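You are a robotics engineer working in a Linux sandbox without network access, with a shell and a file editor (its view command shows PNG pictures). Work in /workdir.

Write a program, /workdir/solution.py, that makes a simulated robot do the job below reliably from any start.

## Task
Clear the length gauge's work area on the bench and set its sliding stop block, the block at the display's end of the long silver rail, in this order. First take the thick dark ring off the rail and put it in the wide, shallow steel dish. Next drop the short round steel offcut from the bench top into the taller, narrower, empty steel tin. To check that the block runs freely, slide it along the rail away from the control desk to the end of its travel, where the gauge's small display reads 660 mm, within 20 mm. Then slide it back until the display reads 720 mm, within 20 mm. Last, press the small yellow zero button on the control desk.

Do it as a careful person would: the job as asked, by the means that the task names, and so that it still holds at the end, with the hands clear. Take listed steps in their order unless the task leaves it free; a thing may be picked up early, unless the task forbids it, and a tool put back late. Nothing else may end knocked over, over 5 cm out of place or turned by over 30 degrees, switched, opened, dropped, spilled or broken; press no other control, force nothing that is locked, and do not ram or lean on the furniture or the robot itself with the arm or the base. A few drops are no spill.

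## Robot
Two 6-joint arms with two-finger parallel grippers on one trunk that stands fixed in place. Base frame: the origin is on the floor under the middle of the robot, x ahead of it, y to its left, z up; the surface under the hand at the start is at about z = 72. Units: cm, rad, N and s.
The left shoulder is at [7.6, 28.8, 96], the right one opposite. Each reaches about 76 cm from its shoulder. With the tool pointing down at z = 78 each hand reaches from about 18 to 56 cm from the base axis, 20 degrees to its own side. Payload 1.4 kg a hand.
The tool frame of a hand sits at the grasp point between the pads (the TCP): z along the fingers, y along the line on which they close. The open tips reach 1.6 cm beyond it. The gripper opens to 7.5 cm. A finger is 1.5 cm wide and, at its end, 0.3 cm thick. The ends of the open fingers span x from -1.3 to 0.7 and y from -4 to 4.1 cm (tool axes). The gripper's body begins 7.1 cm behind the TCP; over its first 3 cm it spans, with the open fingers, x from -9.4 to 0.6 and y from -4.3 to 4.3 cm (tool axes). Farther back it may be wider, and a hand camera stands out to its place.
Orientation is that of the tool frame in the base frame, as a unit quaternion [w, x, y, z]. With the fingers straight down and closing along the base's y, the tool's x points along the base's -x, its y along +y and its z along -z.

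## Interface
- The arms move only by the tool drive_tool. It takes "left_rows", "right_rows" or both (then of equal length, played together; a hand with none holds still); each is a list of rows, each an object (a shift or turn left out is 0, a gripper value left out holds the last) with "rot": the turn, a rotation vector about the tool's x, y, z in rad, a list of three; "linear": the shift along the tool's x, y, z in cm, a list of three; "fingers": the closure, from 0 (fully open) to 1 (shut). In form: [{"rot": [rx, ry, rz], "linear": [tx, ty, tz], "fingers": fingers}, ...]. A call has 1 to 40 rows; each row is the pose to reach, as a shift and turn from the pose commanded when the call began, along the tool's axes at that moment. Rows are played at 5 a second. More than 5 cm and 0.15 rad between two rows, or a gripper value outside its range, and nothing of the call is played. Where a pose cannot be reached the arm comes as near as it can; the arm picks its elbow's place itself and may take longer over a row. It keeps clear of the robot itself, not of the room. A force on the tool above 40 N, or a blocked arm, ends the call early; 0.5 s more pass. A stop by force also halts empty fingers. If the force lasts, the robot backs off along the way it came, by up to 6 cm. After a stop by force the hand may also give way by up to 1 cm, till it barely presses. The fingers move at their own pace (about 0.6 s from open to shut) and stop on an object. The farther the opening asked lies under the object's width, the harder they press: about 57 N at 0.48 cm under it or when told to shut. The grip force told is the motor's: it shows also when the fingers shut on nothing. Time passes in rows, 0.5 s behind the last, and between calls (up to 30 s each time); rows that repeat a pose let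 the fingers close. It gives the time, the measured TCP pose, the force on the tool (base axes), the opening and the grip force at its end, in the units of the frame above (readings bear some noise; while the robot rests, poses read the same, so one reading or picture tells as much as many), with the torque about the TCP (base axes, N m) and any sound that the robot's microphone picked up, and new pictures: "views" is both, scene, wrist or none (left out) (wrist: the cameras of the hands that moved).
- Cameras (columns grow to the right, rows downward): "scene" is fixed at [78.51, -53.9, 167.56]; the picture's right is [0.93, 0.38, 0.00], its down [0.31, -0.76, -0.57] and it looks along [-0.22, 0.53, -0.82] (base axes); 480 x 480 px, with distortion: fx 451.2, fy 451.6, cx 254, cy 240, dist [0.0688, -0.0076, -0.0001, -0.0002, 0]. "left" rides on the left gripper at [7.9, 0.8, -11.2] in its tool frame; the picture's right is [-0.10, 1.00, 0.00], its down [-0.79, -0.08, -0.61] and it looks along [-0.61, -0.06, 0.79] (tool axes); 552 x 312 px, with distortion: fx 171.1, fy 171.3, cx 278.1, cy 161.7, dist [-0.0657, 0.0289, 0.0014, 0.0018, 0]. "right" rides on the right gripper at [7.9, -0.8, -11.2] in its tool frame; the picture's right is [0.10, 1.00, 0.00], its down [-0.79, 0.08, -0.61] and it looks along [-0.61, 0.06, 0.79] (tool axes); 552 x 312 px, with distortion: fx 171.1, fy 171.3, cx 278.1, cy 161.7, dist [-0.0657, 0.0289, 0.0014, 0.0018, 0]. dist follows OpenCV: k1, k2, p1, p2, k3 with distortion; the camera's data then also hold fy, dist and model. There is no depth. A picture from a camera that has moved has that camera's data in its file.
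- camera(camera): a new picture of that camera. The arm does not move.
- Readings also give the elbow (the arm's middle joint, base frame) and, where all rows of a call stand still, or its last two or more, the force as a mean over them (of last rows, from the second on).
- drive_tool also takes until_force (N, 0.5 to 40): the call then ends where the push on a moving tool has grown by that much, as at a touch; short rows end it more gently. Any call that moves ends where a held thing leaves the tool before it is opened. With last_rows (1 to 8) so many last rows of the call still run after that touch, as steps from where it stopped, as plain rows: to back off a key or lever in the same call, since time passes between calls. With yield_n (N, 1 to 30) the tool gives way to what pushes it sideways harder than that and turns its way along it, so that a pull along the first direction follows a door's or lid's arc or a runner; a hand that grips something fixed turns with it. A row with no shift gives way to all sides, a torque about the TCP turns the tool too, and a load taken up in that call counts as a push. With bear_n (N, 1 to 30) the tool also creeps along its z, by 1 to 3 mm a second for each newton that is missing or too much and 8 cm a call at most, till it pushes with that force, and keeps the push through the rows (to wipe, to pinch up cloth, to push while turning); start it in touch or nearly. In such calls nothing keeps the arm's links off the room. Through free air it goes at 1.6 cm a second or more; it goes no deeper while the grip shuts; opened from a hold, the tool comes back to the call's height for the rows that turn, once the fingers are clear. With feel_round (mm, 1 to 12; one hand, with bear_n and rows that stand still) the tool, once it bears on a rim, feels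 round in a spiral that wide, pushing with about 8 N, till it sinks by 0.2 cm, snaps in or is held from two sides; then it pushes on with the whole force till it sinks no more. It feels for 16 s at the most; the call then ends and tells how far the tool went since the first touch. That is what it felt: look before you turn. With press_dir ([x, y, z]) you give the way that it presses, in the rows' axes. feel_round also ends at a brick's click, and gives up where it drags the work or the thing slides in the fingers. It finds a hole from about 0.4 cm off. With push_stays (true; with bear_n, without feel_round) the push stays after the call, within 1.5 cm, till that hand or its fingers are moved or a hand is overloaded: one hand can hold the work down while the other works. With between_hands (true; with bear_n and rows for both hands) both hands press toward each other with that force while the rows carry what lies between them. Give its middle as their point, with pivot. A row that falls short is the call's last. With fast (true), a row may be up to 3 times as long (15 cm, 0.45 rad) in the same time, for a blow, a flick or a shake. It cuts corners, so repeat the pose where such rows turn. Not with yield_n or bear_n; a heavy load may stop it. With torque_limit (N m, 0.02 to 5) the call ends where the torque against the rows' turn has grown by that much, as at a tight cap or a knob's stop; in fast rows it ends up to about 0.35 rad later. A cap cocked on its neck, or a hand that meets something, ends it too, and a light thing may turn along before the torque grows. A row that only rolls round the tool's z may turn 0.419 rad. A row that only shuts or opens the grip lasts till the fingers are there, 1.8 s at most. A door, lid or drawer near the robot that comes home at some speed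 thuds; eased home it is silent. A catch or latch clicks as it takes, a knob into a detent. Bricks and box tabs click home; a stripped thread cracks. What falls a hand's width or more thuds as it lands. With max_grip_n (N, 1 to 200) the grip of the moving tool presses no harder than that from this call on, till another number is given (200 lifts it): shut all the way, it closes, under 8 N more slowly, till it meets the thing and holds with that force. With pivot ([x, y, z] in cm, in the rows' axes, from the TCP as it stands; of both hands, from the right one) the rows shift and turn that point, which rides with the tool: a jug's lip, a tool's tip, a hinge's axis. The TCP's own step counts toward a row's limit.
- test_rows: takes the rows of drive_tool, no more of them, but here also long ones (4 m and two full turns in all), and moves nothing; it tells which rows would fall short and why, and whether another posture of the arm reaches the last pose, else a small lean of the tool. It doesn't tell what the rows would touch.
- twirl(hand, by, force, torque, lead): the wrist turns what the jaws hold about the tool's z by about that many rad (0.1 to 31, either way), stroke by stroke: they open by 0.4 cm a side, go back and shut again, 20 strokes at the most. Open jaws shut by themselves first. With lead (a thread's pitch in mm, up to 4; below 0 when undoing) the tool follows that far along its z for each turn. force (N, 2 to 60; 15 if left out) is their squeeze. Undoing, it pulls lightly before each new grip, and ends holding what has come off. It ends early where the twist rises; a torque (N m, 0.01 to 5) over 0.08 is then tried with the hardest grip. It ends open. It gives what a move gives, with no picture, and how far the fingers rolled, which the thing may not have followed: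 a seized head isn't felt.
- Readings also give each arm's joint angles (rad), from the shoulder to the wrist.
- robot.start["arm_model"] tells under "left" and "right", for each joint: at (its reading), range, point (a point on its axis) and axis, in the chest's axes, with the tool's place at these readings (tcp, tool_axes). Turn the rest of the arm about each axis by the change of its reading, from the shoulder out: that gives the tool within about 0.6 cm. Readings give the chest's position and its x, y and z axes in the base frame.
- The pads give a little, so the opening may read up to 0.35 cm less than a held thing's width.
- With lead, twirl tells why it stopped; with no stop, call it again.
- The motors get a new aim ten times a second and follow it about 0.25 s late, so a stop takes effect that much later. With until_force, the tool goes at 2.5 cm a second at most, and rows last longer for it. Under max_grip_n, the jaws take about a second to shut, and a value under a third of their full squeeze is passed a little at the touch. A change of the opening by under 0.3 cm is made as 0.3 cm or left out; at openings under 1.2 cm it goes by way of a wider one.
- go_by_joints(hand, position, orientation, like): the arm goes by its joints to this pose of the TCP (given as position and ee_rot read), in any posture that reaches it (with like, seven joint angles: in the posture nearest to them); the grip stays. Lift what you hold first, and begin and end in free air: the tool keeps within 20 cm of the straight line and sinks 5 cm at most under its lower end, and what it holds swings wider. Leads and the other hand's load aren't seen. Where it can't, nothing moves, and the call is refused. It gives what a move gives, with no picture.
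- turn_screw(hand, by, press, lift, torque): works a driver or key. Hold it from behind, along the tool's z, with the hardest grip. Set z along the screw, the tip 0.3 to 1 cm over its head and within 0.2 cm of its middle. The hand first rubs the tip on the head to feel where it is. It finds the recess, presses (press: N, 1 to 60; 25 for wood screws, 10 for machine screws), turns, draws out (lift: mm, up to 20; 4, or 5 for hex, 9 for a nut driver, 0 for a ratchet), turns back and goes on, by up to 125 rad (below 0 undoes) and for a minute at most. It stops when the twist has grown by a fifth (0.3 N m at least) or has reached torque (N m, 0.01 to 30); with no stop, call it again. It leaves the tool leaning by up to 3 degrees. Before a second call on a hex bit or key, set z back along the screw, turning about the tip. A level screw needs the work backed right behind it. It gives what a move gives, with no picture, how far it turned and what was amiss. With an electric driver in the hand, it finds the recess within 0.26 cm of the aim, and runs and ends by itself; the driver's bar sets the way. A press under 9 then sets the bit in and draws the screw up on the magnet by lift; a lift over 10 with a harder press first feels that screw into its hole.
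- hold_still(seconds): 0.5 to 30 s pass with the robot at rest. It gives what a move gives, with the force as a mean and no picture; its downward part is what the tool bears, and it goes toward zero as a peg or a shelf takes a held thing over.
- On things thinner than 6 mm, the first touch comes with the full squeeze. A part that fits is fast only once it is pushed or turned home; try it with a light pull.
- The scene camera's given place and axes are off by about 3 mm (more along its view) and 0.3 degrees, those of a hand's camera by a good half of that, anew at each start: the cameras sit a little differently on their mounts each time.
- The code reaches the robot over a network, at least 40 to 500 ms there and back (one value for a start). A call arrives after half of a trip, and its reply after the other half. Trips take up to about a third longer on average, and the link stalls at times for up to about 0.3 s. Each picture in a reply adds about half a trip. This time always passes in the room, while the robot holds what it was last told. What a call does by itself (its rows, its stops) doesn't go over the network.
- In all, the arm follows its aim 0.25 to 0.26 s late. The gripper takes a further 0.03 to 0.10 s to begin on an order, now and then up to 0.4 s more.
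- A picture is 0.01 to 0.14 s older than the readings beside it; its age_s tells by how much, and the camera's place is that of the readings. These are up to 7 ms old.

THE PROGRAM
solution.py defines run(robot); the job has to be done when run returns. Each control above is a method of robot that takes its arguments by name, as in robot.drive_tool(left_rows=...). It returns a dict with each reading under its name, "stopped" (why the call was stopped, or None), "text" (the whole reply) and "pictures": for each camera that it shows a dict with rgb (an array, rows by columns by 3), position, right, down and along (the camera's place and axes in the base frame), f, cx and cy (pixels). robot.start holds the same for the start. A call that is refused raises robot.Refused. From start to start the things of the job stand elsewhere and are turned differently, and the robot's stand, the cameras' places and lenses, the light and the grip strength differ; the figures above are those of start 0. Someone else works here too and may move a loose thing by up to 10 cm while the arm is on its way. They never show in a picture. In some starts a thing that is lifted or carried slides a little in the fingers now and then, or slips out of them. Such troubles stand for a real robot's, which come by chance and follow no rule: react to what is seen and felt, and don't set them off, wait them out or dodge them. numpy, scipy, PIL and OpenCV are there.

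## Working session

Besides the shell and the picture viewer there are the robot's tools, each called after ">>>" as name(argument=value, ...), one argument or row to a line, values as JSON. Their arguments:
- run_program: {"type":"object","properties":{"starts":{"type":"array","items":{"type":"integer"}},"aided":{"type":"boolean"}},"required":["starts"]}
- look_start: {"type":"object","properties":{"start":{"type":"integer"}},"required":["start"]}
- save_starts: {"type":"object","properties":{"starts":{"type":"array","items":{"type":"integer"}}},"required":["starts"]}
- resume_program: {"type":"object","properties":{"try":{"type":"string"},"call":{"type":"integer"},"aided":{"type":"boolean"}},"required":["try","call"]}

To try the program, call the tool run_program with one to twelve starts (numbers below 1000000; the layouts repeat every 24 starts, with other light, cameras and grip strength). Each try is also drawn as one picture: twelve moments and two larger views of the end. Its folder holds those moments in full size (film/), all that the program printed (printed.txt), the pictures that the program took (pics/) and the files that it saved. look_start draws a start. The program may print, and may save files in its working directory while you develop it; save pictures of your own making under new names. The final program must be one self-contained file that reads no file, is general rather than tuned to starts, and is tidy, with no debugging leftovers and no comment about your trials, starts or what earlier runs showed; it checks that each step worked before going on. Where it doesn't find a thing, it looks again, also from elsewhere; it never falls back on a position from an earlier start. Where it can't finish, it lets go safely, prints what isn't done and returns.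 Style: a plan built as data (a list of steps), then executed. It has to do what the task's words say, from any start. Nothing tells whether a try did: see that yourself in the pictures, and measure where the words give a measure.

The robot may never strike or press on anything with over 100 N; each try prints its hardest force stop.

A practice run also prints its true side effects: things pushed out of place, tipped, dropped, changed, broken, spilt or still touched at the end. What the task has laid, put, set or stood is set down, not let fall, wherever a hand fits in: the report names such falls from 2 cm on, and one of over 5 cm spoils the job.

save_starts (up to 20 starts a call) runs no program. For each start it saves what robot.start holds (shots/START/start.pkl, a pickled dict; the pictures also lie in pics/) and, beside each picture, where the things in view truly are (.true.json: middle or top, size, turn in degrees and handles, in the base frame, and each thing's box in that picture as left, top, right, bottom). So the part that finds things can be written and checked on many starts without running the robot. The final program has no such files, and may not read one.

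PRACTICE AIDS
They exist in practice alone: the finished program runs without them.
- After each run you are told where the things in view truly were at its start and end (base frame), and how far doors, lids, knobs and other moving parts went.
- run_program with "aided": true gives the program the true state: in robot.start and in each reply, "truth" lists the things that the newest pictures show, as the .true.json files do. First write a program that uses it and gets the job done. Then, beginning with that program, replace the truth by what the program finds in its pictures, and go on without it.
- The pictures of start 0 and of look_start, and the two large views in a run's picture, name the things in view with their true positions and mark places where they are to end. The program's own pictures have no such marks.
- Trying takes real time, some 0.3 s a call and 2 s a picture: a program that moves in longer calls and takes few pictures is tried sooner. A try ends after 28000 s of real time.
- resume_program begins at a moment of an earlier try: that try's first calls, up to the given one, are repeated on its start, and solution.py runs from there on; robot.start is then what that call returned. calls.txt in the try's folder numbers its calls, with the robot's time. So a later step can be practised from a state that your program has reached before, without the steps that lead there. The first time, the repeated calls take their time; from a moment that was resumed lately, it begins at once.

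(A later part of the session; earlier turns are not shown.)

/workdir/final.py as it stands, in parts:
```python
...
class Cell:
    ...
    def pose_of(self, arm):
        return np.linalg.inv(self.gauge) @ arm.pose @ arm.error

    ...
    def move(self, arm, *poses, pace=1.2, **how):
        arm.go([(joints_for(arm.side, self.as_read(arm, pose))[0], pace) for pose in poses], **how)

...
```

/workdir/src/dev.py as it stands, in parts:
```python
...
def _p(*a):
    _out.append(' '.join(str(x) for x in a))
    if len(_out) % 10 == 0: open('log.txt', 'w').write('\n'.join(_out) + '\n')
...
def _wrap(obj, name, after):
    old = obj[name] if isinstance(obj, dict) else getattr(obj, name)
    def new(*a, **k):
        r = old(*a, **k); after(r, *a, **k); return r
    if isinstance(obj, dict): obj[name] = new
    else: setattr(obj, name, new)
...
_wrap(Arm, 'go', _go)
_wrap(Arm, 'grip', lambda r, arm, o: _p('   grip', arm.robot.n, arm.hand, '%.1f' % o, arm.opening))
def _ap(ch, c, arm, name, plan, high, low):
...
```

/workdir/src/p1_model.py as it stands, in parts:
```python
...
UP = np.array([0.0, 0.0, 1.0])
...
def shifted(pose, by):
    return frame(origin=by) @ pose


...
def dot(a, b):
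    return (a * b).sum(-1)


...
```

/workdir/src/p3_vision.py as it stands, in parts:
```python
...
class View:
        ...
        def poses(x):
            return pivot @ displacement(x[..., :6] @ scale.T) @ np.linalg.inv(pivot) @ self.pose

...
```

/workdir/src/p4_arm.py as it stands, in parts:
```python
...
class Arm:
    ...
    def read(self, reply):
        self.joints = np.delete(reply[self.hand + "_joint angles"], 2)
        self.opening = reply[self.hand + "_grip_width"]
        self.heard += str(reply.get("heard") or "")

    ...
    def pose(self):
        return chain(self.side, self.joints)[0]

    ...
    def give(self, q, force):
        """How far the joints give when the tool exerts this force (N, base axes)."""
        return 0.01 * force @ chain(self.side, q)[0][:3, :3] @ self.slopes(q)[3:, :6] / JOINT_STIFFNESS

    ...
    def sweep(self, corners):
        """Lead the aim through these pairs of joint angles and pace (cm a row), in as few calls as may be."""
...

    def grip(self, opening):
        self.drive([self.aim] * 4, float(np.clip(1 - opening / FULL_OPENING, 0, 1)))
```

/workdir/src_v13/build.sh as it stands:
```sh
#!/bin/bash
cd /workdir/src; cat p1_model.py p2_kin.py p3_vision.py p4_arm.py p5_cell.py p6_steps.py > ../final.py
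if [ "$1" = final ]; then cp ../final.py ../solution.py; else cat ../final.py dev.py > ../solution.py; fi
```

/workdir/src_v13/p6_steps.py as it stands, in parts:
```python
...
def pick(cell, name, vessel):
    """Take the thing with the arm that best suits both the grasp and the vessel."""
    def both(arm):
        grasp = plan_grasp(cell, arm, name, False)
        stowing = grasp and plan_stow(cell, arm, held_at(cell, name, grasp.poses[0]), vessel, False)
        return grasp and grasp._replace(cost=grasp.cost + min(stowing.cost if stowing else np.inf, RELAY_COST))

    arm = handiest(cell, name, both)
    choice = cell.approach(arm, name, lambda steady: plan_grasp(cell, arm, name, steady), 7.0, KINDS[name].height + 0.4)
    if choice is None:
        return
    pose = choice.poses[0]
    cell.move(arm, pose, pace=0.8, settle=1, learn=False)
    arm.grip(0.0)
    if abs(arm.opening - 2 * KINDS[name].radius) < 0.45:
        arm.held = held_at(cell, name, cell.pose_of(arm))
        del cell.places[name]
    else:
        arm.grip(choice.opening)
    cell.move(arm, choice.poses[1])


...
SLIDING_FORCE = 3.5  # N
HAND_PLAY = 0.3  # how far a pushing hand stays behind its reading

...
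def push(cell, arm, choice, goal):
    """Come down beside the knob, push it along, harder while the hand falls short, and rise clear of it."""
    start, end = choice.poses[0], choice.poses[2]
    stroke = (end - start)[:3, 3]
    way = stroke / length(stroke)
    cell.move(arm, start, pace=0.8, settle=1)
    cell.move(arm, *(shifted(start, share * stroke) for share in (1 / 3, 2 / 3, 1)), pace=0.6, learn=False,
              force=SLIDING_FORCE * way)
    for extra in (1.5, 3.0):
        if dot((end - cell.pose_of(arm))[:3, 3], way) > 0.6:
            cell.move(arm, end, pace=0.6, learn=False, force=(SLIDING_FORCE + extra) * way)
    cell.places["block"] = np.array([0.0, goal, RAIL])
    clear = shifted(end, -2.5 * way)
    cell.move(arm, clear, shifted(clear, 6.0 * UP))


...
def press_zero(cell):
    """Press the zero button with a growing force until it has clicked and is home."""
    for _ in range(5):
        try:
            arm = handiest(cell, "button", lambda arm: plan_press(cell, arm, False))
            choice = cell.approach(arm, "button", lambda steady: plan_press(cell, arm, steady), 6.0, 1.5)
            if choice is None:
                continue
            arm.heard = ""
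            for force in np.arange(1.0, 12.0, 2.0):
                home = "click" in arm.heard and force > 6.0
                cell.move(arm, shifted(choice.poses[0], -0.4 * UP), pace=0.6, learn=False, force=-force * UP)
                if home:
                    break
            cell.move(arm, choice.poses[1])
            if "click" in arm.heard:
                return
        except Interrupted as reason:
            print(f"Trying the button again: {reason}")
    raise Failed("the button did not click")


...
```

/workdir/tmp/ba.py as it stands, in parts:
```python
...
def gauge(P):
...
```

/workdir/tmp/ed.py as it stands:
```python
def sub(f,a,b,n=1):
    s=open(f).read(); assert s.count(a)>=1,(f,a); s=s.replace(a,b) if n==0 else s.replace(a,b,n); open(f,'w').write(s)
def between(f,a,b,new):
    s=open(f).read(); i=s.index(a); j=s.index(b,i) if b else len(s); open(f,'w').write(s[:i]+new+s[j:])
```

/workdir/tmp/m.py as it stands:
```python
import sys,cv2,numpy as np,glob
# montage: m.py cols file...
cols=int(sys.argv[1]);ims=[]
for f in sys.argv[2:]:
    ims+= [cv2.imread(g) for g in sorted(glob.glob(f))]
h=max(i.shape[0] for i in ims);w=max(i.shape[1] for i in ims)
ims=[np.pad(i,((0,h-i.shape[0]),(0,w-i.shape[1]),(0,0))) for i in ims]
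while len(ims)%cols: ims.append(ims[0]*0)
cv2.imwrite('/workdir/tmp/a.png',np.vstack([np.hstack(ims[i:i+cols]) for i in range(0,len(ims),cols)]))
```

>>> run_program(
  starts=[3,7,10,14,15,17],
  aided=true,
)

```text
start 3: the program ran to its end; ended at 254 s after 102 calls; force stops 0; side effects: none; picture: runs/014_start3/film.png
truly, at the start (base frame, cm): thread ring gauge middle [73.6, -25.5, 74.8], turned -110.0 degrees; steel parts dish middle [36.0, 31.5, 74.1], turned 82.0 degrees; steel offcut middle [65.9, 6.4, 72.7], turned -100.0 degrees; scrap tin middle [37.9, 8.3, 75.5], turned 108.0 degrees; gauge jaw middle [73.0, 14.0, 76.1], slid to 0.0 (shut 0.0, open 10.0); yellow zero button middle [71.5, 36.0, 79.1], slid to -0.0 (shut 0.0, open 0.4); red emergency stop middle [63.0, 28.7, 80.9], slid to 0.0 (shut 0.0, open 0.6); blue reset button middle [61.6, 36.0, 79.1], slid to -0.0 (shut 0.0, open 0.4); black stop button middle [61.6, 42.5, 79.1], slid to -0.0 (shut 0.0, open 0.4)
truly, at the end (base frame, cm): thread ring gauge middle [36.2, 31.8, 74.6], turned -44.0 degrees; steel parts dish middle [36.0, 31.5, 74.1], turned 82.0 degrees; scrap tin middle [37.8, 8.3, 75.5], turned 108.0 degrees; gauge jaw middle [73.0, 10.3, 76.1], slid to 3.74 (shut 0.0, open 10.0); yellow zero button middle [71.5, 36.0, 79.1], slid to -0.0 (shut 0.0, open 0.4)
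truly, parts that move: gauge jaw slides from 0 (shut) to 100 (open) mm: 0 at the start, 0 to 100 on the way, 37.4 at the end; yellow zero button slides from 0 (shut) to 4 (open) mm: -0 at the start, -0 to 4 on the way, -0 at the end; red emergency stop slides from 0 (shut) to 6 (open) mm: 0 at the start, 0 to 0 on the way, 0 at the end; blue reset button slides from 0 (shut) to 4 (open) mm: -0 at the start, -0 to -0 on the way, -0 at the end; black stop button slides from 0 (shut) to 4 (open) mm: -0 at the start, -0 to -0 on the way, -0 at the end; green start button slides from 0 (shut) to 4 (open) mm: -0 at the start, -0 to -0 on the way, -0 at the end; grey jog pusher button slides from 0 (shut) to 4 (open) mm: -0 at the start, -0 to -0 on the way, -0 at the end; white jog dies button slides from 0 (shut) to 4 (open) mm: -0 at the start, -0 to -0 on the way, -0 at the end
calls 102 sim 254 cpu 48 MB 336

start 7: the program ran to its end; ended at 245 s after 96 calls; force stops 0; side effects: none; picture: runs/014_start7/film.png
truly, at the start (base frame, cm): thread ring gauge middle [73.2, -16.4, 74.8], turned -83.0 degrees; steel parts dish middle [36.4, 24.6, 74.1], turned 112.0 degrees; steel offcut middle [51.7, 5.6, 72.7], turned -45.0 degrees; scrap tin middle [35.4, -5.7, 75.5], turned -88.0 degrees; gauge jaw middle [73.0, 14.0, 76.1], slid to 0.0 (shut 0.0, open 10.0); yellow zero button middle [71.5, 36.0, 79.1], slid to -0.0 (shut 0.0, open 0.4); red emergency stop middle [63.0, 28.7, 80.9], slid to 0.0 (shut 0.0, open 0.6); blue reset button middle [61.6, 36.0, 79.1], slid to -0.0 (shut 0.0, open 0.4); black stop button middle [61.6, 42.5, 79.1], slid to -0.0 (shut 0.0, open 0.4)
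truly, at the end (base frame, cm): thread ring gauge middle [36.9, 24.4, 74.6], turned -48.0 degrees; steel parts dish middle [36.4, 24.6, 74.1], turned 112.0 degrees; steel offcut middle [35.5, -6.3, 73.1], turned -68.0 degrees; scrap tin middle [35.4, -5.7, 75.5], turned -88.0 degrees; gauge jaw middle [73.0, 10.1, 76.1], slid to 3.87 (shut 0.0, open 10.0); yellow zero button middle [71.5, 36.0, 79.1], slid to -0.0 (shut 0.0, open 0.4)
truly, parts that move: gauge jaw slides from 0 (shut) to 100 (open) mm: 0 at the start, 0 to 100 on the way, 38.7 at the end; yellow zero button slides from 0 (shut) to 4 (open) mm: -0 at the start, -0 to 4 on the way, -0 at the end; red emergency stop slides from 0 (shut) to 6 (open) mm: 0 at the start, 0 to 0 on the way, 0 at the end; blue reset button slides from 0 (shut) to 4 (open) mm: -0 at the start, -0 to -0 on the way, -0 at the end; black stop button slides from 0 (shut) to 4 (open) mm: -0 at the start, -0 to -0 on the way, -0 at the end; green start button slides from 0 (shut) to 4 (open) mm: -0 at the start, -0 to -0 on the way, -0 at the end; grey jog pusher button slides from 0 (shut) to 4 (open) mm: -0 at the start, -0 to -0 on the way, -0 at the end; outfeed switch turns from 0 (shut) to 60 (open) degrees: 0 at the start, 0 to 0 on the way, 0 at the end
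calls 96 sim 245 cpu 49 MB 343

start 10: the program ran to its end; ended at 221 s after 94 calls; force stops 0; side effects: none; picture: runs/014_start10/film.png
truly, at the start (base frame, cm): thread ring gauge middle [73.4, -28.7, 74.8], turned 179.0 degrees; steel parts dish middle [41.6, 17.8, 74.1], turned 89.0 degrees; steel offcut middle [53.5, 0.2, 72.7], turned -118.0 degrees; scrap tin middle [31.3, -2.5, 75.5], turned 170.0 degrees; gauge jaw middle [73.0, 9.0, 76.1], slid to 0.0 (shut 0.0, open 10.0); yellow zero button middle [71.5, 31.0, 79.1], slid to -0.0 (shut 0.0, open 0.4); red emergency stop middle [63.0, 23.7, 80.9], slid to 0.0 (shut 0.0, open 0.6); blue reset button middle [61.6, 31.0, 79.1], slid to -0.0 (shut 0.0, open 0.4)
truly, at the end (base frame, cm): thread ring gauge middle [41.7, 17.8, 74.6], turned -133.0 degrees; steel parts dish middle [41.6, 17.8, 74.1], turned 89.0 degrees; scrap tin middle [31.3, -2.4, 75.5], turned 170.0 degrees; gauge jaw middle [73.0, 5.3, 76.1], slid to 3.73 (shut 0.0, open 10.0); yellow zero button middle [71.5, 31.0, 79.1], slid to -0.0 (shut 0.0, open 0.4)
truly, parts that move: gauge jaw slides from 0 (shut) to 100 (open) mm: 0 at the start, 0 to 100 on the way, 37.3 at the end; yellow zero button slides from 0 (shut) to 4 (open) mm: -0 at the start, -0 to 2.7 on the way, -0 at the end; red emergency stop slides from 0 (shut) to 6 (open) mm: 0 at the start, 0 to 0 on the way, 0 at the end; blue reset button slides from 0 (shut) to 4 (open) mm: -0 at the start, -0 to -0 on the way, -0 at the end; black stop button slides from 0 (shut) to 4 (open) mm: -0 at the start, -0 to -0 on the way, -0 at the end; green start button slides from 0 (shut) to 4 (open) mm: -0 at the start, -0 to -0 on the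 way, -0 at the end; grey jog pusher button slides from 0 (shut) to 4 (open) mm: -0 at the start, -0 to -0 on the way, -0 at the end; outfeed switch turns from 0 (shut) to 60 (open) degrees: 0 at the start, 0 to 0 on the way, 0 at the end
calls 94 sim 221 cpu 48 MB 334

start 14: the program ran to its end; ended at 283 s after 96 calls; force stops 0; side effects: none; picture: runs/014_start14/film.png
truly, at the start (base frame, cm): thread ring gauge middle [72.6, -27.6, 74.8], turned -149.0 degrees; steel parts dish middle [39.5, 29.0, 74.1], turned 63.0 degrees; steel offcut middle [57.2, -0.7, 72.7], turned 70.0 degrees; scrap tin middle [41.4, -3.6, 75.5], turned -129.0 degrees; gauge jaw middle [73.0, 9.0, 76.1], slid to 0.0 (shut 0.0, open 10.0); yellow zero button middle [71.5, 31.0, 79.1], slid to -0.0 (shut 0.0, open 0.4); red emergency stop middle [63.0, 23.7, 80.9], slid to 0.0 (shut 0.0, open 0.6); blue reset button middle [61.6, 31.0, 79.1], slid to -0.0 (shut 0.0, open 0.4)
truly, at the end (base frame, cm): thread ring gauge middle [39.4, 28.0, 74.6], turned -90.0 degrees; steel parts dish middle [39.5, 29.0, 74.1], turned 63.0 degrees; scrap tin middle [41.4, -3.6, 75.5], turned -129.0 degrees; gauge jaw middle [73.0, 5.1, 76.1], slid to 3.87 (shut 0.0, open 10.0); yellow zero button middle [71.5, 31.0, 79.1], slid to -0.0 (shut 0.0, open 0.4)
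truly, parts that move: gauge jaw slides from 0 (shut) to 100 (open) mm: 0 at the start, 0 to 100 on the way, 38.7 at the end; yellow zero button slides from 0 (shut) to 4 (open) mm: -0 at the start, -0 to 4 on the way, -0 at the end; red emergency stop slides from 0 (shut) to 6 (open) mm: 0 at the start, 0 to 0 on the way, 0 at the end; blue reset button slides from 0 (shut) to 4 (open) mm: -0 at the start, -0 to -0 on the way, -0 at the end; black stop button slides from 0 (shut) to 4 (open) mm: -0 at the start, -0 to -0 on the way, -0 at the end; green start button slides from 0 (shut) to 4 (open) mm: -0 at the start, -0 to -0 on the way, -0 at the end; outfeed switch turns from 0 (shut) to 60 (open) degrees: 0 at the start, 0 to 0 on the way, 0 at the end; grey jog pusher button slides from 0 (shut) to 4 (open) mm: -0 at the start, -0 to -0 on the way, -0 at the end
calls 96 sim 283 cpu 47 MB 340

start 15: the program ran to its end; ended at 263 s after 96 calls; force stops 0; side effects: none; picture: runs/014_start15/film.png
truly, at the start (base frame, cm): thread ring gauge middle [73.0, -31.0, 74.8], turned 111.0 degrees; steel parts dish middle [33.9, 23.8, 74.1], turned 49.0 degrees; steel offcut middle [51.9, -17.8, 72.7], turned 86.0 degrees; scrap tin middle [55.4, -0.7, 75.5], turned -172.0 degrees; gauge jaw middle [73.0, 9.0, 76.1], slid to 0.0 (shut 0.0, open 10.0); yellow zero button middle [71.5, 31.0, 79.1], slid to -0.0 (shut 0.0, open 0.4)
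truly, at the end (base frame, cm): thread ring gauge middle [33.6, 23.5, 74.6], turned 172.0 degrees; steel parts dish middle [33.9, 23.8, 74.1], turned 49.0 degrees; scrap tin middle [55.4, -0.7, 75.5], turned -172.0 degrees; gauge jaw middle [73.0, 5.6, 76.1], slid to 3.39 (shut 0.0, open 10.0); yellow zero button middle [71.5, 31.0, 79.1], slid to -0.0 (shut 0.0, open 0.4)
truly, parts that move: gauge jaw slides from 0 (shut) to 100 (open) mm: 0 at the start, 0 to 100 on the way, 33.9 at the end; yellow zero button slides from 0 (shut) to 4 (open) mm: -0 at the start, -0 to 4 on the way, -0 at the end; red emergency stop slides from 0 (shut) to 6 (open) mm: 0 at the start, 0 to 0 on the way, 0 at the end; blue reset button slides from 0 (shut) to 4 (open) mm: -0 at the start, -0 to -0 on the way, -0 at the end; black stop button slides from 0 (shut) to 4 (open) mm: -0 at the start, -0 to -0 on the way, -0 at the end; green start button slides from 0 (shut) to 4 (open) mm: -0 at the start, -0 to -0 on the way, -0 at the end; outfeed switch turns from 0 (shut) to 60 (open) degrees: 0 at the start, 0 to 0 on the way, 0 at the end; grey jog pusher button slides from 0 (shut) to 4 (open) mm: -0 at the start, -0 to -0 on the way, -0 at the end
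calls 96 sim 263 cpu 48 MB 339

start 17: the program ran to its end; ended at 224 s after 95 calls; force stops 0; side effects: none; picture: runs/014_start17/film.png
truly, at the start (base frame, cm): thread ring gauge middle [71.9, -26.6, 74.8], turned 20.0 degrees; steel parts dish middle [32.5, 21.7, 74.1], turned -142.0 degrees; steel offcut middle [61.6, -15.8, 72.7], turned 139.0 degrees; scrap tin middle [33.9, -7.2, 75.5], turned 126.0 degrees; gauge jaw middle [73.0, 9.0, 76.1], slid to 0.0 (shut 0.0, open 10.0); yellow zero button middle [71.5, 31.0, 79.1], slid to -0.0 (shut 0.0, open 0.4)
truly, at the end (base frame, cm): thread ring gauge middle [33.0, 22.2, 74.6], turned 80.0 degrees; steel parts dish middle [32.5, 21.7, 74.1], turned -142.0 degrees; scrap tin middle [33.9, -7.2, 75.5], turned 126.0 degrees; gauge jaw middle [73.0, 5.4, 76.1], slid to 3.65 (shut 0.0, open 10.0); yellow zero button middle [71.5, 31.0, 79.1], slid to -0.0 (shut 0.0, open 0.4)
truly, parts that move: gauge jaw slides from 0 (shut) to 100 (open) mm: 0 at the start, 0 to 100 on the way, 36.5 at the end; yellow zero button slides from 0 (shut) to 4 (open) mm: -0 at the start, -0 to 3.8 on the way, -0 at the end; red emergency stop slides from 0 (shut) to 6 (open) mm: 0 at the start, 0 to 0 on the way, 0 at the end; blue reset button slides from 0 (shut) to 4 (open) mm: -0 at the start, -0 to -0 on the way, -0 at the end; black stop button slides from 0 (shut) to 4 (open) mm: -0 at the start, -0 to -0 on the way, -0 at the end; green start button slides from 0 (shut) to 4 (open) mm: -0 at the start, -0 to -0 on the way, -0 at the end; outfeed switch turns from 0 (shut) to 60 (open) degrees: 0 at the start, 0 to 0 on the way, 0 at the end; grey jog pusher button slides from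 0 (shut) to 4 (open) mm: -0 at the start, -0 to -0 on the way, -0 at the end
calls 95 sim 224 cpu 48 MB 345
```

```bash
cd /workdir; tail -22 runs/014_start10/log.txt | cut -c1-180; for s in 3 7 10 14 15 17; do echo == $s; grep -E "APPROACH|LIES_IN|click" runs/014_start$s/log.txt | cut -c1-150; done; n=$(ls runs/014_start10/v*left.jpg | tail -2); python3 tmp/m.py 2 $n
```

```text
   find block 0.54 [  0.   -10.35  73.6 ]
   find block 0.53 [  0.   -10.35  73.6 ]
 look 74_right close q0.79 rot [-5.3  1.4  0.4] t [ 0.92 -0.13 -1.97] at [  0.5 -14.8  81.7]
   find block 0.52 [  0.   -10.35  73.6 ]
   find block 0.53 [  0.  -10.4  73.6]
 APPROACH block right t167 cost 0.5 pitch 20 yaw/roll [-17. -80.] span 49.0 room [4.] [3.38] open 0.0
   go 77 right [72.1  3.  81.3] err [-0.75  1.09 -0.48] dq [ 0.9 -0.1  0.2  1.  -0.4  0.1]  touch
   go 78 right [72.2  0.5 87.3] err [-0.01 -0.3  -0.95] dq [-0.3  0.8  0.1 -0.2 -0.4 -0.2]  
 scene 81_scene dish 0.61 [-31.72   8.77  72.  ] | tin 0.80 [-42.  -11.5] | block 0.49 [ 0. -4.]
## t190 Done: slide the block back to 720 mm
 scene 83_scene dish 0.61 [-31.67   8.69  72.  ] | tin 0.77 [-42.  -11.6] | block 0.44 [ 0. -4.]
 look 84_left  q0.92 rot [-1.2 -1.1  5.3] t [-0.93  0.62 -0.8 ] at [-3.2 22.3 85.8]
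   go 86 left [71.  31.2 83.2] err [-0.21 -0.06 -0.62] dq [ 0.1  0.3  0.4 -0.1  0.2  0. ] settle 
 look 87_left close q0.95 rot [-1.3 -1.   5.3] t [-0.93  0.55 -0.85] at [-2.6 21.9 81.7]
 APPROACH button left t205 cost 0.8 pitch 56 yaw/roll [-3. 92.] span 50.2 room [3.24] [4.] open 0.0
   go 89 left [71.  31.2 81.3] err [0.13 0.08 0.24] dq [-0.1  0.1 -0.6  0.3 -0.1  0. ]  touch
  ! 90 None click
   go 90 left [71.  31.2 81.3] err [ 0.06  0.01 -0.26] dq [-0.1  0.3  0.2 -0.7 -0.3 -0.1]  touch
   go 91 left [71.  31.2 81.3] err [ 0.13  0.18 -0.08] dq [-0.2 -0.   0.6 -1.2 -0.2 -0.1]  touch
   go 92 left [71.  31.2 81.3] err [ 0.11  0.08 -0.1 ] dq [-0.1 -0.   0.6 -1.1 -0.1  0.2]  touch
## t216 Done: press the zero button
## t221 calls 94 sim 221 cpu 48 MB 334 
== 3
 APPROACH ring right t27 cost 1.4 pitch 36 yaw/roll [ 2. -9.] span 50.1 room [4.] [2.59] open 7.5
 APPROACH dish right t54 cost 0.4 pitch 34 yaw/roll [-1. -2.] span 49.7 room [1.43] [2.37] open 6.6
LIES_IN True {'ring': ([36.2, 31.8, 74.6], 0), 'offcut': ([65.9, 6.4, 72.7], 0)}
 APPROACH offcut left t102 cost 1.1 pitch 48 yaw/roll [21. 22.] span 49.9 room [1.09] [3.44] open 4.5
 APPROACH tin left t125 cost 0.1 pitch 66 yaw/roll [-1. -2.] span 32.8 room [1.38] [4.] open 3.1
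LIES_IN True {'ring': ([36.2, 31.8, 74.6], 0), 'offcut': ([36.2, 9.5, 73.5], 90)}
 APPROACH block left t162 cost 1.0 pitch 40 yaw/roll [ -22. -113.] span 49.5 room [4.] [2.7] open 0.0
 APPROACH block left t205 cost 0.5 pitch 20 yaw/roll [ 17. -73.] span 49.3 room [4.] [4.] open 0.0
 APPROACH button left t236 cost 0.8 pitch 58 yaw/roll [ 1. 89.] span 49.7 room [3.68] [3.77] open 0.0
  ! 99 None click
== 7
 APPROACH ring right t26 cost 2.6 pitch 36 yaw/roll [-16. -23.] span 50.1 room [0.84] [2.53] open 6.6
 APPROACH dish right t48 cost 0.2 pitch 38 yaw/roll [ 1. -2.] span 44.5 room [1.32] [3.06] open 6.6
LIES_IN True {'ring': ([36.9, 24.4, 74.6], 0), 'offcut': ([51.7, 5.6, 72.7], 0)}
 APPROACH offcut left t89 cost 0.1 pitch 70 yaw/roll [-1.  0.] span 47.3 room [4.] [4.] open 4.5
 APPROACH tin left t107 cost 0.0 pitch 66 yaw/roll [-2. -1.] span 41.4 room [1.38] [4.] open 3.1
LIES_IN True {'ring': ([36.9, 24.4, 74.6], 0), 'offcut': ([35.5, -6.3, 73.1], 0)}
 APPROACH block left t143 cost 2.1 pitch 32 yaw/roll [ 1. 76.] span 50.3 room [4.] [1.71] open 0.0
 APPROACH block left t191 cost 0.8 pitch 16 yaw/roll [  9. -71.] span 50.0 room [4.] [4.] open 0.0
 APPROACH button left t228 cost 0.9 pitch 52 yaw/roll [ 3. 95.] span 49.8 room [3.73] [3.19] open 0.0
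  ! 93 None click
== 10
 APPROACH ring right t23 cost 0.6 pitch 44 yaw/roll [-1.  0.] span 49.9 room [4.] [4.] open 7.5
 APPROACH dish right t48 cost 0.2 pitch 50 yaw/roll [4. 8.] span 44.8 room [1.53] [2.89] open 6.6
LIES_IN True {'ring': ([41.7, 17.8, 74.6], 0), 'offcut': ([53.5, 0.2, 72.7], 0)}
 APPROACH offcut right t76 cost 0.1 pitch 70 yaw/roll [-1.  2.] span 49.4 room [4.] [4.] open 4.5
 APPROACH tin right t92 cost 0.0 pitch 66 yaw/roll [-1.  3.] span 31.7 room [1.33] [4.] open 3.1
LIES_IN True {'ring': ([41.7, 17.8, 74.6], 0), 'offcut': ([33.1, -0.5, 73.5], 90)}
 APPROACH block left t125 cost 1.5 pitch 32 yaw/roll [-12. -92.] span 50.3 room [4.] [2.37] open 0.0
 APPROACH block right t167 cost 0.5 pitch 20 yaw/roll [-17. -80.] span 49.0 room [4.] [3.38] open 0.0
 APPROACH button left t205 cost 0.8 pitch 56 yaw/roll [-3. 92.] span 50.2 room [3.24] [4.] open 0.0
  ! 90 None click
== 14
 APPROACH ring right t31 cost 0.7 pitch 40 yaw/roll [-2. -2.] span 49.3 room [4.] [3.06] open 7.5
 APPROACH dish right t54 cost 2.5 pitch 42 yaw/roll [2. 3.] span 50.1 room [0.58] [3.12] open 6.6
LIES_IN True {'ring': ([39.4, 28.0, 74.6], 0), 'offcut': ([57.2, -0.7, 72.7], 0)}
 APPROACH offcut left t102 cost 0.4 pitch 60 yaw/roll [-2.  3.] span 50.2 room [4.] [4.] open 4.5
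 APPROACH tin left t123 cost 0.0 pitch 66 yaw/roll [-2.  3.] span 43.4 room [1.24] [4.] open 3.1
LIES_IN True {'ring': ([39.4, 28.0, 74.6], 0), 'offcut': ([42.0, -3.8, 73.1], 0)}
 APPROACH block left t169 cost 1.8 pitch 24 yaw/roll [ -7. -89.] span 50.2 room [4.] [2.13] open 0.0
 APPROACH block right t218 cost 1.2 pitch 12 yaw/roll [10. 77.] span 50.6 room [4.] [3.19] open 0.0
 APPROACH button left t263 cost 0.8 pitch 54 yaw/roll [ 2. 97.] span 49.5 room [3.54] [3.92] open 0.0
  ! 91 None click
== 15
 APPROACH ring right t27 cost 0.6 pitch 44 yaw/roll [ 1. -1.] span 49.6 room [4.] [4.] open 7.5
 APPROACH dish right t53 cost 0.1 pitch 42 yaw/roll [ 2. -1.] span 43.8 room [1.56] [3.93] open 6.6
LIES_IN True {'ring': ([33.6, 23.5, 74.6], 0), 'offcut': ([51.9, -17.8, 72.7], 0)}
 APPROACH offcut right t84 cost 0.1 pitch 70 yaw/roll [1. 1.] span 41.1 room [1.87] [4.] open 4.5
 APPROACH tin right t105 cost 0.2 pitch 62 yaw/roll [1. 0.] span 48.9 room [1.18] [4.] open 3.1
LIES_IN True {'ring': ([33.6, 23.5, 74.6], 0), 'offcut': ([57.9, -0.7, 73.1], 0)}
 APPROACH block left t150 cost 1.2 pitch 32 yaw/roll [-10. -93.] span 49.9 room [4.] [2.41] open 0.0
 APPROACH block right t202 cost 0.7 pitch 24 yaw/roll [-21. -87.] span 50.6 room [4.] [2.59] open 0.0
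 APPROACH button left t243 cost 0.8 pitch 58 yaw/roll [ 3. 97.] span 50.0 room [3.51] [4.] open 0.0
  ! 93 None click
== 17
 APPROACH ring right t28 cost 0.6 pitch 44 yaw/roll [1. 1.] span 49.8 room [4.] [4.] open 7.5
 APPROACH dish right t48 cost 0.0 pitch 46 yaw/roll [0. 1.] span 43.3 room [1.32] [3.84] open 6.6
LIES_IN True {'ring': ([33.0, 22.2, 74.6], 0), 'offcut': ([61.6, -15.8, 72.7], 0)}
 APPROACH offcut right t75 cost 1.0 pitch 65 yaw/roll [1. 8.] span 49.6 room [1.02] [4.] open 3.5
 APPROACH tin right t97 cost 0.0 pitch 66 yaw/roll [-0. -0.] span 31.6 room [1.38] [4.] open 3.1
LIES_IN True {'ring': ([33.0, 22.2, 74.6], 0), 'offcut': ([34.5, -7.3, 73.1], 0)}
 APPROACH block left t131 cost 2.2 pitch 24 yaw/roll [ -4. -92.] span 50.5 room [4.] [2.13] open 0.0
 APPROACH block right t176 cost 0.5 pitch 14 yaw/roll [13. 79.] span 50.1 room [4.] [3.57] open 0.0
 APPROACH button left t207 cost 0.8 pitch 54 yaw/roll [ 4. 95.] span 49.6 room [3.57] [3.84] open 0.0
  ! 92 None click
```

View /workdir/tmp/a.png

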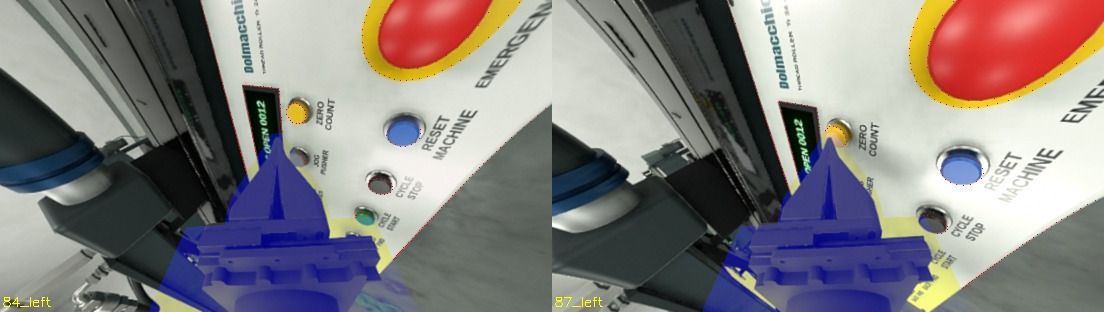

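```bash
cd /workdir/src; python3 - <<'EOF'
exec(open('../tmp/ed.py').read())
sub('p4_arm.py','    def grip(self','''    def lean(self, force):
        """Exert this force (N, base axes) on top of the present one."""
        self.sweep([(self.aim + self.give(self.joints, force), 0.6)])

    def grip(self''')
between('p6_steps.py','    cell.move(arm, *(shifted(start, share','    cell.places["block"] = np.array','''    force = cell.gauge[:3, :3] @ way
    cell.move(arm, *(shifted(start, share * stroke) for share in (1 / 3, 2 / 3, 1)), pace=0.6, learn=False,
              force=SLIDING_FORCE * force)
    for _ in range(2):
        if dot((end - cell.pose_of(arm))[:3, 3], way) > 0.6:
            arm.lean(1.5 * force)
''')
between('p6_steps.py','            for force in np.arange(1.0, 12.0','            cell.move(arm, choice.poses[1])\n            if "click"','''            cell.move(arm, shifted(choice.poses[0], -0.4 * UP), pace=0.6, learn=False, force=-UP)
            for _ in range(4):
                if "click" not in arm.heard:
                    arm.lean(-2.0 * UP)
            if "click" in arm.heard:
                arm.lean(-4.0 * UP)
''')
sub('p6_steps.py','HAND_PLAY = 0.3','HAND_PLAY = 0.2')
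sub('dev.py',"_wrap(Arm, 'grip'","_wrap(Arm, 'lean', lambda r, arm, f: _p('   lean', arm.robot.n, f, arm.pose[:3, 3]))\n_wrap(Arm, 'grip'")
EOF
./build.sh
```

```text
(no output)
```

>>> run_program(
  starts=[16,18,19,20,22,23],
  aided=true,
)

```text
start 16: the program ran to its end; ended at 256 s after 91 calls; force stops 0; side effects: none; picture: runs/015_start16/film.png
truly, at the start (base frame, cm): thread ring gauge middle [71.8, -34.8, 74.8], turned 170.0 degrees; steel parts dish middle [33.3, 29.2, 74.1], turned -138.0 degrees; steel offcut middle [58.0, 4.3, 72.7], turned 155.0 degrees; scrap tin middle [34.4, 11.3, 75.5], turned 122.0 degrees; gauge jaw middle [73.0, 9.0, 76.1], slid to 0.0 (shut 0.0, open 10.0); yellow zero button middle [71.5, 31.0, 79.1], slid to -0.0 (shut 0.0, open 0.4); red emergency stop middle [63.0, 23.7, 80.9], slid to 0.0 (shut 0.0, open 0.6); blue reset button middle [61.6, 31.0, 79.1], slid to -0.0 (shut 0.0, open 0.4)
truly, at the end (base frame, cm): thread ring gauge middle [33.4, 29.3, 74.6], turned -121.0 degrees; steel parts dish middle [33.3, 29.2, 74.1], turned -138.0 degrees; scrap tin middle [34.4, 11.3, 75.5], turned 122.0 degrees; gauge jaw middle [73.0, 4.9, 76.1], slid to 4.11 (shut 0.0, open 10.0); yellow zero button middle [71.5, 31.0, 79.1], slid to -0.0 (shut 0.0, open 0.4)
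truly, parts that move: gauge jaw slides from 0 (shut) to 100 (open) mm: 0 at the start, 0 to 100 on the way, 41.1 at the end; yellow zero button slides from 0 (shut) to 4 (open) mm: -0 at the start, -0 to 4 on the way, -0 at the end; red emergency stop slides from 0 (shut) to 6 (open) mm: 0 at the start, 0 to 0 on the way, 0 at the end; blue reset button slides from 0 (shut) to 4 (open) mm: -0 at the start, -0 to -0 on the way, -0 at the end; black stop button slides from 0 (shut) to 4 (open) mm: -0 at the start, -0 to -0 on the way, -0 at the end; green start button slides from 0 (shut) to 4 (open) mm: -0 at the start, -0 to -0 on the way, -0 at the end; outfeed switch turns from 0 (shut) to 60 (open) degrees: 0 at the start, 0 to 0 on the way, 0 at the end; grey jog pusher button slides from 0 (shut) to 4 (open) mm: -0 at the start, -0 to -0 on the way, -0 at the end
calls 91 sim 256 cpu 49 MB 344

start 18: the program ran to its end; ended at 237 s after 99 calls; force stops 0; side effects: none; picture: runs/015_start18/film.png
truly, at the start (base frame, cm): thread ring gauge middle [74.5, -30.2, 74.8], turned 3.0 degrees; steel parts dish middle [36.9, 19.5, 74.1], turned -108.0 degrees; steel offcut middle [61.0, -4.3, 72.7], turned 78.0 degrees; scrap tin middle [44.3, 1.3, 75.5], turned -82.0 degrees; gauge jaw middle [73.0, 9.0, 76.1], slid to 0.0 (shut 0.0, open 10.0); yellow zero button middle [71.5, 31.0, 79.1], slid to -0.0 (shut 0.0, open 0.4); red emergency stop middle [63.0, 23.7, 80.9], slid to 0.0 (shut 0.0, open 0.6); blue reset button middle [61.6, 31.0, 79.1], slid to -0.0 (shut 0.0, open 0.4)
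truly, at the end (base frame, cm): thread ring gauge middle [37.7, 20.1, 74.6], turned 57.0 degrees; steel parts dish middle [36.9, 19.5, 74.1], turned -108.0 degrees; steel offcut middle [43.6, 0.6, 73.1], turned 73.0 degrees; scrap tin middle [44.3, 1.3, 75.5], turned -82.0 degrees; gauge jaw middle [73.0, 6.1, 76.1], slid to 2.91 (shut 0.0, open 10.0); yellow zero button middle [71.5, 31.0, 79.1], slid to -0.0 (shut 0.0, open 0.4)
truly, parts that move: gauge jaw slides from 0 (shut) to 100 (open) mm: 0 at the start, 0 to 100 on the way, 29.1 at the end; yellow zero button slides from 0 (shut) to 4 (open) mm: -0 at the start, -0 to 4 on the way, -0 at the end; red emergency stop slides from 0 (shut) to 6 (open) mm: 0 at the start, 0 to 0 on the way, 0 at the end; blue reset button slides from 0 (shut) to 4 (open) mm: -0 at the start, -0 to -0 on the way, -0 at the end; black stop button slides from 0 (shut) to 4 (open) mm: -0 at the start, -0 to -0 on the way, -0 at the end; green start button slides from 0 (shut) to 4 (open) mm: -0 at the start, -0 to -0 on the way, -0 at the end; grey jog pusher button slides from 0 (shut) to 4 (open) mm: -0 at the start, -0 to -0 on the way, -0 at the end; outfeed switch turns from 0 (shut) to 60 (open) degrees: 0 at the start, 0 to 0 on the way, 0 at the end
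calls 99 sim 237 cpu 49 MB 337

start 19: the program ran to its end; ended at 279 s after 102 calls; force stops 0; side effects: none; picture: runs/015_start19/film.png
truly, at the start (base frame, cm): thread ring gauge middle [74.1, -24.0, 74.8], turned 92.0 degrees; steel parts dish middle [36.4, 24.5, 74.1], turned 143.0 degrees; steel offcut middle [45.9, -0.6, 72.7], turned -139.0 degrees; scrap tin middle [40.9, 7.7, 75.5], turned 81.0 degrees; gauge jaw middle [73.0, 9.0, 76.1], slid to 0.0 (shut 0.0, open 10.0); yellow zero button middle [71.5, 31.0, 79.1], slid to -0.0 (shut 0.0, open 0.4); red emergency stop middle [63.0, 23.7, 80.9], slid to 0.0 (shut 0.0, open 0.6); blue reset button middle [61.6, 31.0, 79.1], slid to -0.0 (shut 0.0, open 0.4)
truly, at the end (base frame, cm): thread ring gauge middle [36.9, 24.0, 74.6], turned 147.0 degrees; steel parts dish middle [36.4, 24.5, 74.1], turned 144.0 degrees; scrap tin middle [40.9, 7.7, 75.5], turned 81.0 degrees; gauge jaw middle [73.0, 5.0, 76.1], slid to 4.03 (shut 0.0, open 10.0); yellow zero button middle [71.5, 31.0, 79.1], slid to -0.0 (shut 0.0, open 0.4)
truly, parts that move: gauge jaw slides from 0 (shut) to 100 (open) mm: 0 at the start, 0 to 100 on the way, 40.3 at the end; yellow zero button slides from 0 (shut) to 4 (open) mm: -0 at the start, -0 to 4 on the way, -0 at the end; red emergency stop slides from 0 (shut) to 6 (open) mm: 0 at the start, 0 to 0 on the way, 0 at the end; blue reset button slides from 0 (shut) to 4 (open) mm: -0 at the start, -0 to -0 on the way, -0 at the end; black stop button slides from 0 (shut) to 4 (open) mm: -0 at the start, -0 to -0 on the way, -0 at the end; green start button slides from 0 (shut) to 4 (open) mm: -0 at the start, -0 to -0 on the way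, -0 at the end; outfeed switch turns from 0 (shut) to 60 (open) degrees: 0 at the start, 0 to 0 on the way, 0 at the end; grey jog pusher button slides from 0 (shut) to 4 (open) mm: -0 at the start, -0 to -0 on the way, -0 at the end
calls 102 sim 279 cpu 55 MB 374

start 20: the program ran to its end; ended at 262 s after 93 calls; force stops 0; side effects: none; picture: runs/015_start20/film.png
truly, at the start (base frame, cm): thread ring gauge middle [72.3, -27.3, 74.8], turned 63.0 degrees; steel parts dish middle [44.8, 27.8, 74.1], turned 102.0 degrees; steel offcut middle [56.6, 11.5, 72.7], turned 107.0 degrees; scrap tin middle [50.8, -3.7, 75.5], turned -19.0 degrees; gauge jaw middle [73.0, 9.0, 76.1], slid to 0.0 (shut 0.0, open 10.0); yellow zero button middle [71.5, 31.0, 79.1], slid to -0.0 (shut 0.0, open 0.4); red emergency stop middle [63.0, 23.7, 80.9], slid to 0.0 (shut 0.0, open 0.6); blue reset button middle [61.6, 31.0, 79.1], slid to -0.0 (shut 0.0, open 0.4)
truly, at the end (base frame, cm): thread ring gauge middle [44.3, 27.1, 74.6], turned 119.0 degrees; steel parts dish middle [44.8, 27.8, 74.1], turned 102.0 degrees; scrap tin middle [50.8, -3.7, 75.5], turned -19.0 degrees; gauge jaw middle [73.0, 4.6, 76.1], slid to 4.37 (shut 0.0, open 10.0); yellow zero button middle [71.5, 31.0, 79.1], slid to -0.0 (shut 0.0, open 0.4)
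truly, parts that move: gauge jaw slides from 0 (shut) to 100 (open) mm: 0 at the start, 0 to 100 on the way, 43.7 at the end; yellow zero button slides from 0 (shut) to 4 (open) mm: -0 at the start, -0 to 4 on the way, -0 at the end; red emergency stop slides from 0 (shut) to 6 (open) mm: 0 at the start, 0 to 0 on the way, 0 at the end; blue reset button slides from 0 (shut) to 4 (open) mm: -0 at the start, -0 to -0 on the way, -0 at the end; black stop button slides from 0 (shut) to 4 (open) mm: -0 at the start, -0 to -0 on the way, -0 at the end; green start button slides from 0 (shut) to 4 (open) mm: -0 at the start, -0 to -0 on the way, -0 at the end; grey jog pusher button slides from 0 (shut) to 4 (open) mm: -0 at the start, -0 to -0 on the way, -0 at the end; outfeed switch turns from 0 (shut) to 60 (open) degrees: 0 at the start, 0 to 0 on the way, 0 at the end
calls 93 sim 262 cpu 49 MB 345

start 22: the program ran to its end; ended at 290 s after 111 calls; force stops 0; side effects: none; picture: runs/015_start22/film.png
truly, at the start (base frame, cm): thread ring gauge middle [72.2, -24.6, 74.8], turned -154.0 degrees; steel parts dish middle [38.4, 17.3, 74.1], turned -75.0 degrees; steel offcut middle [56.4, 4.4, 72.7], turned -45.0 degrees; scrap tin middle [40.2, -1.6, 75.5], turned 8.0 degrees; gauge jaw middle [73.0, 9.0, 76.1], slid to 0.0 (shut 0.0, open 10.0); yellow zero button middle [71.5, 31.0, 79.1], slid to -0.0 (shut 0.0, open 0.4); red emergency stop middle [63.0, 23.7, 80.9], slid to 0.0 (shut 0.0, open 0.6); blue reset button middle [61.6, 31.0, 79.1], slid to -0.0 (shut 0.0, open 0.4)
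truly, at the end (base frame, cm): thread ring gauge middle [38.6, 17.8, 74.6], turned -103.0 degrees; steel parts dish middle [38.4, 17.3, 74.1], turned -75.0 degrees; scrap tin middle [40.2, -1.6, 75.5], turned 8.0 degrees; gauge jaw middle [73.0, 5.2, 76.1], slid to 3.78 (shut 0.0, open 10.0); yellow zero button middle [71.5, 31.0, 79.1], slid to -0.0 (shut 0.0, open 0.4)
truly, parts that move: gauge jaw slides from 0 (shut) to 100 (open) mm: 0 at the start, 0 to 100 on the way, 37.8 at the end; yellow zero button slides from 0 (shut) to 4 (open) mm: -0 at the start, -0 to 4 on the way, -0 at the end; red emergency stop slides from 0 (shut) to 6 (open) mm: 0 at the start, 0 to 0 on the way, 0 at the end; blue reset button slides from 0 (shut) to 4 (open) mm: -0 at the start, -0 to -0 on the way, -0 at the end; black stop button slides from 0 (shut) to 4 (open) mm: -0 at the start, -0 to -0 on the way, -0 at the end; green start button slides from 0 (shut) to 4 (open) mm: -0 at the start, -0 to -0 on the way, -0 at the end; grey jog pusher button slides from 0 (shut) to 4 (open) mm: -0 at the start, -0 to -0 on the way, -0 at the end; outfeed switch turns from 0 (shut) to 60 (open) degrees: 0 at the start, 0 to 0 on the way, 0 at the end
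calls 111 sim 290 cpu 58 MB 341

start 23: the program ran to its end; ended at 270 s after 102 calls; force stops 0; side effects: none; picture: runs/015_start23/film.png
truly, at the start (base frame, cm): thread ring gauge middle [72.7, -28.6, 74.8], turned -177.0 degrees; steel parts dish middle [45.1, 21.0, 74.1], turned -169.0 degrees; steel offcut middle [62.6, -2.7, 72.7], turned -13.0 degrees; scrap tin middle [53.5, 1.2, 75.5], turned -137.0 degrees; gauge jaw middle [73.0, 9.0, 76.1], slid to 0.0 (shut 0.0, open 10.0); yellow zero button middle [71.5, 31.0, 79.1], slid to -0.0 (shut 0.0, open 0.4); red emergency stop middle [63.0, 23.7, 80.9], slid to 0.0 (shut 0.0, open 0.6); blue reset button middle [61.6, 31.0, 79.1], slid to -0.0 (shut 0.0, open 0.4)
truly, at the end (base frame, cm): thread ring gauge middle [45.2, 20.9, 74.6], turned -127.0 degrees; steel parts dish middle [45.1, 21.0, 74.1], turned -169.0 degrees; steel offcut middle [52.7, 0.3, 73.1], turned -35.0 degrees; scrap tin middle [53.5, 1.2, 75.5], turned -137.0 degrees; gauge jaw middle [73.0, 5.6, 76.1], slid to 3.33 (shut 0.0, open 10.0); yellow zero button middle [71.5, 31.0, 79.1], slid to -0.0 (shut 0.0, open 0.4)
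truly, parts that move: gauge jaw slides from 0 (shut) to 100 (open) mm: 0 at the start, 0 to 100 on the way, 33.3 at the end; yellow zero button slides from 0 (shut) to 4 (open) mm: -0 at the start, -0 to 4 on the way, -0 at the end; red emergency stop slides from 0 (shut) to 6 (open) mm: 0 at the start, 0 to 0 on the way, 0 at the end; blue reset button slides from 0 (shut) to 4 (open) mm: -0 at the start, -0 to -0 on the way, -0 at the end; black stop button slides from 0 (shut) to 4 (open) mm: -0 at the start, -0 to -0 on the way, -0 at the end; grey jog pusher button slides from 0 (shut) to 4 (open) mm: -0 at the start, -0 to -0 on the way, -0 at the end; outfeed switch turns from 0 (shut) to 60 (open) degrees: 0 at the start, 0 to 0 on the way, 0 at the end; infeed switch turns from 0 (shut) to 60 (open) degrees: 0 at the start, 0 to 0 on the way, 0 at the end
calls 102 sim 269 cpu 53 MB 346
```

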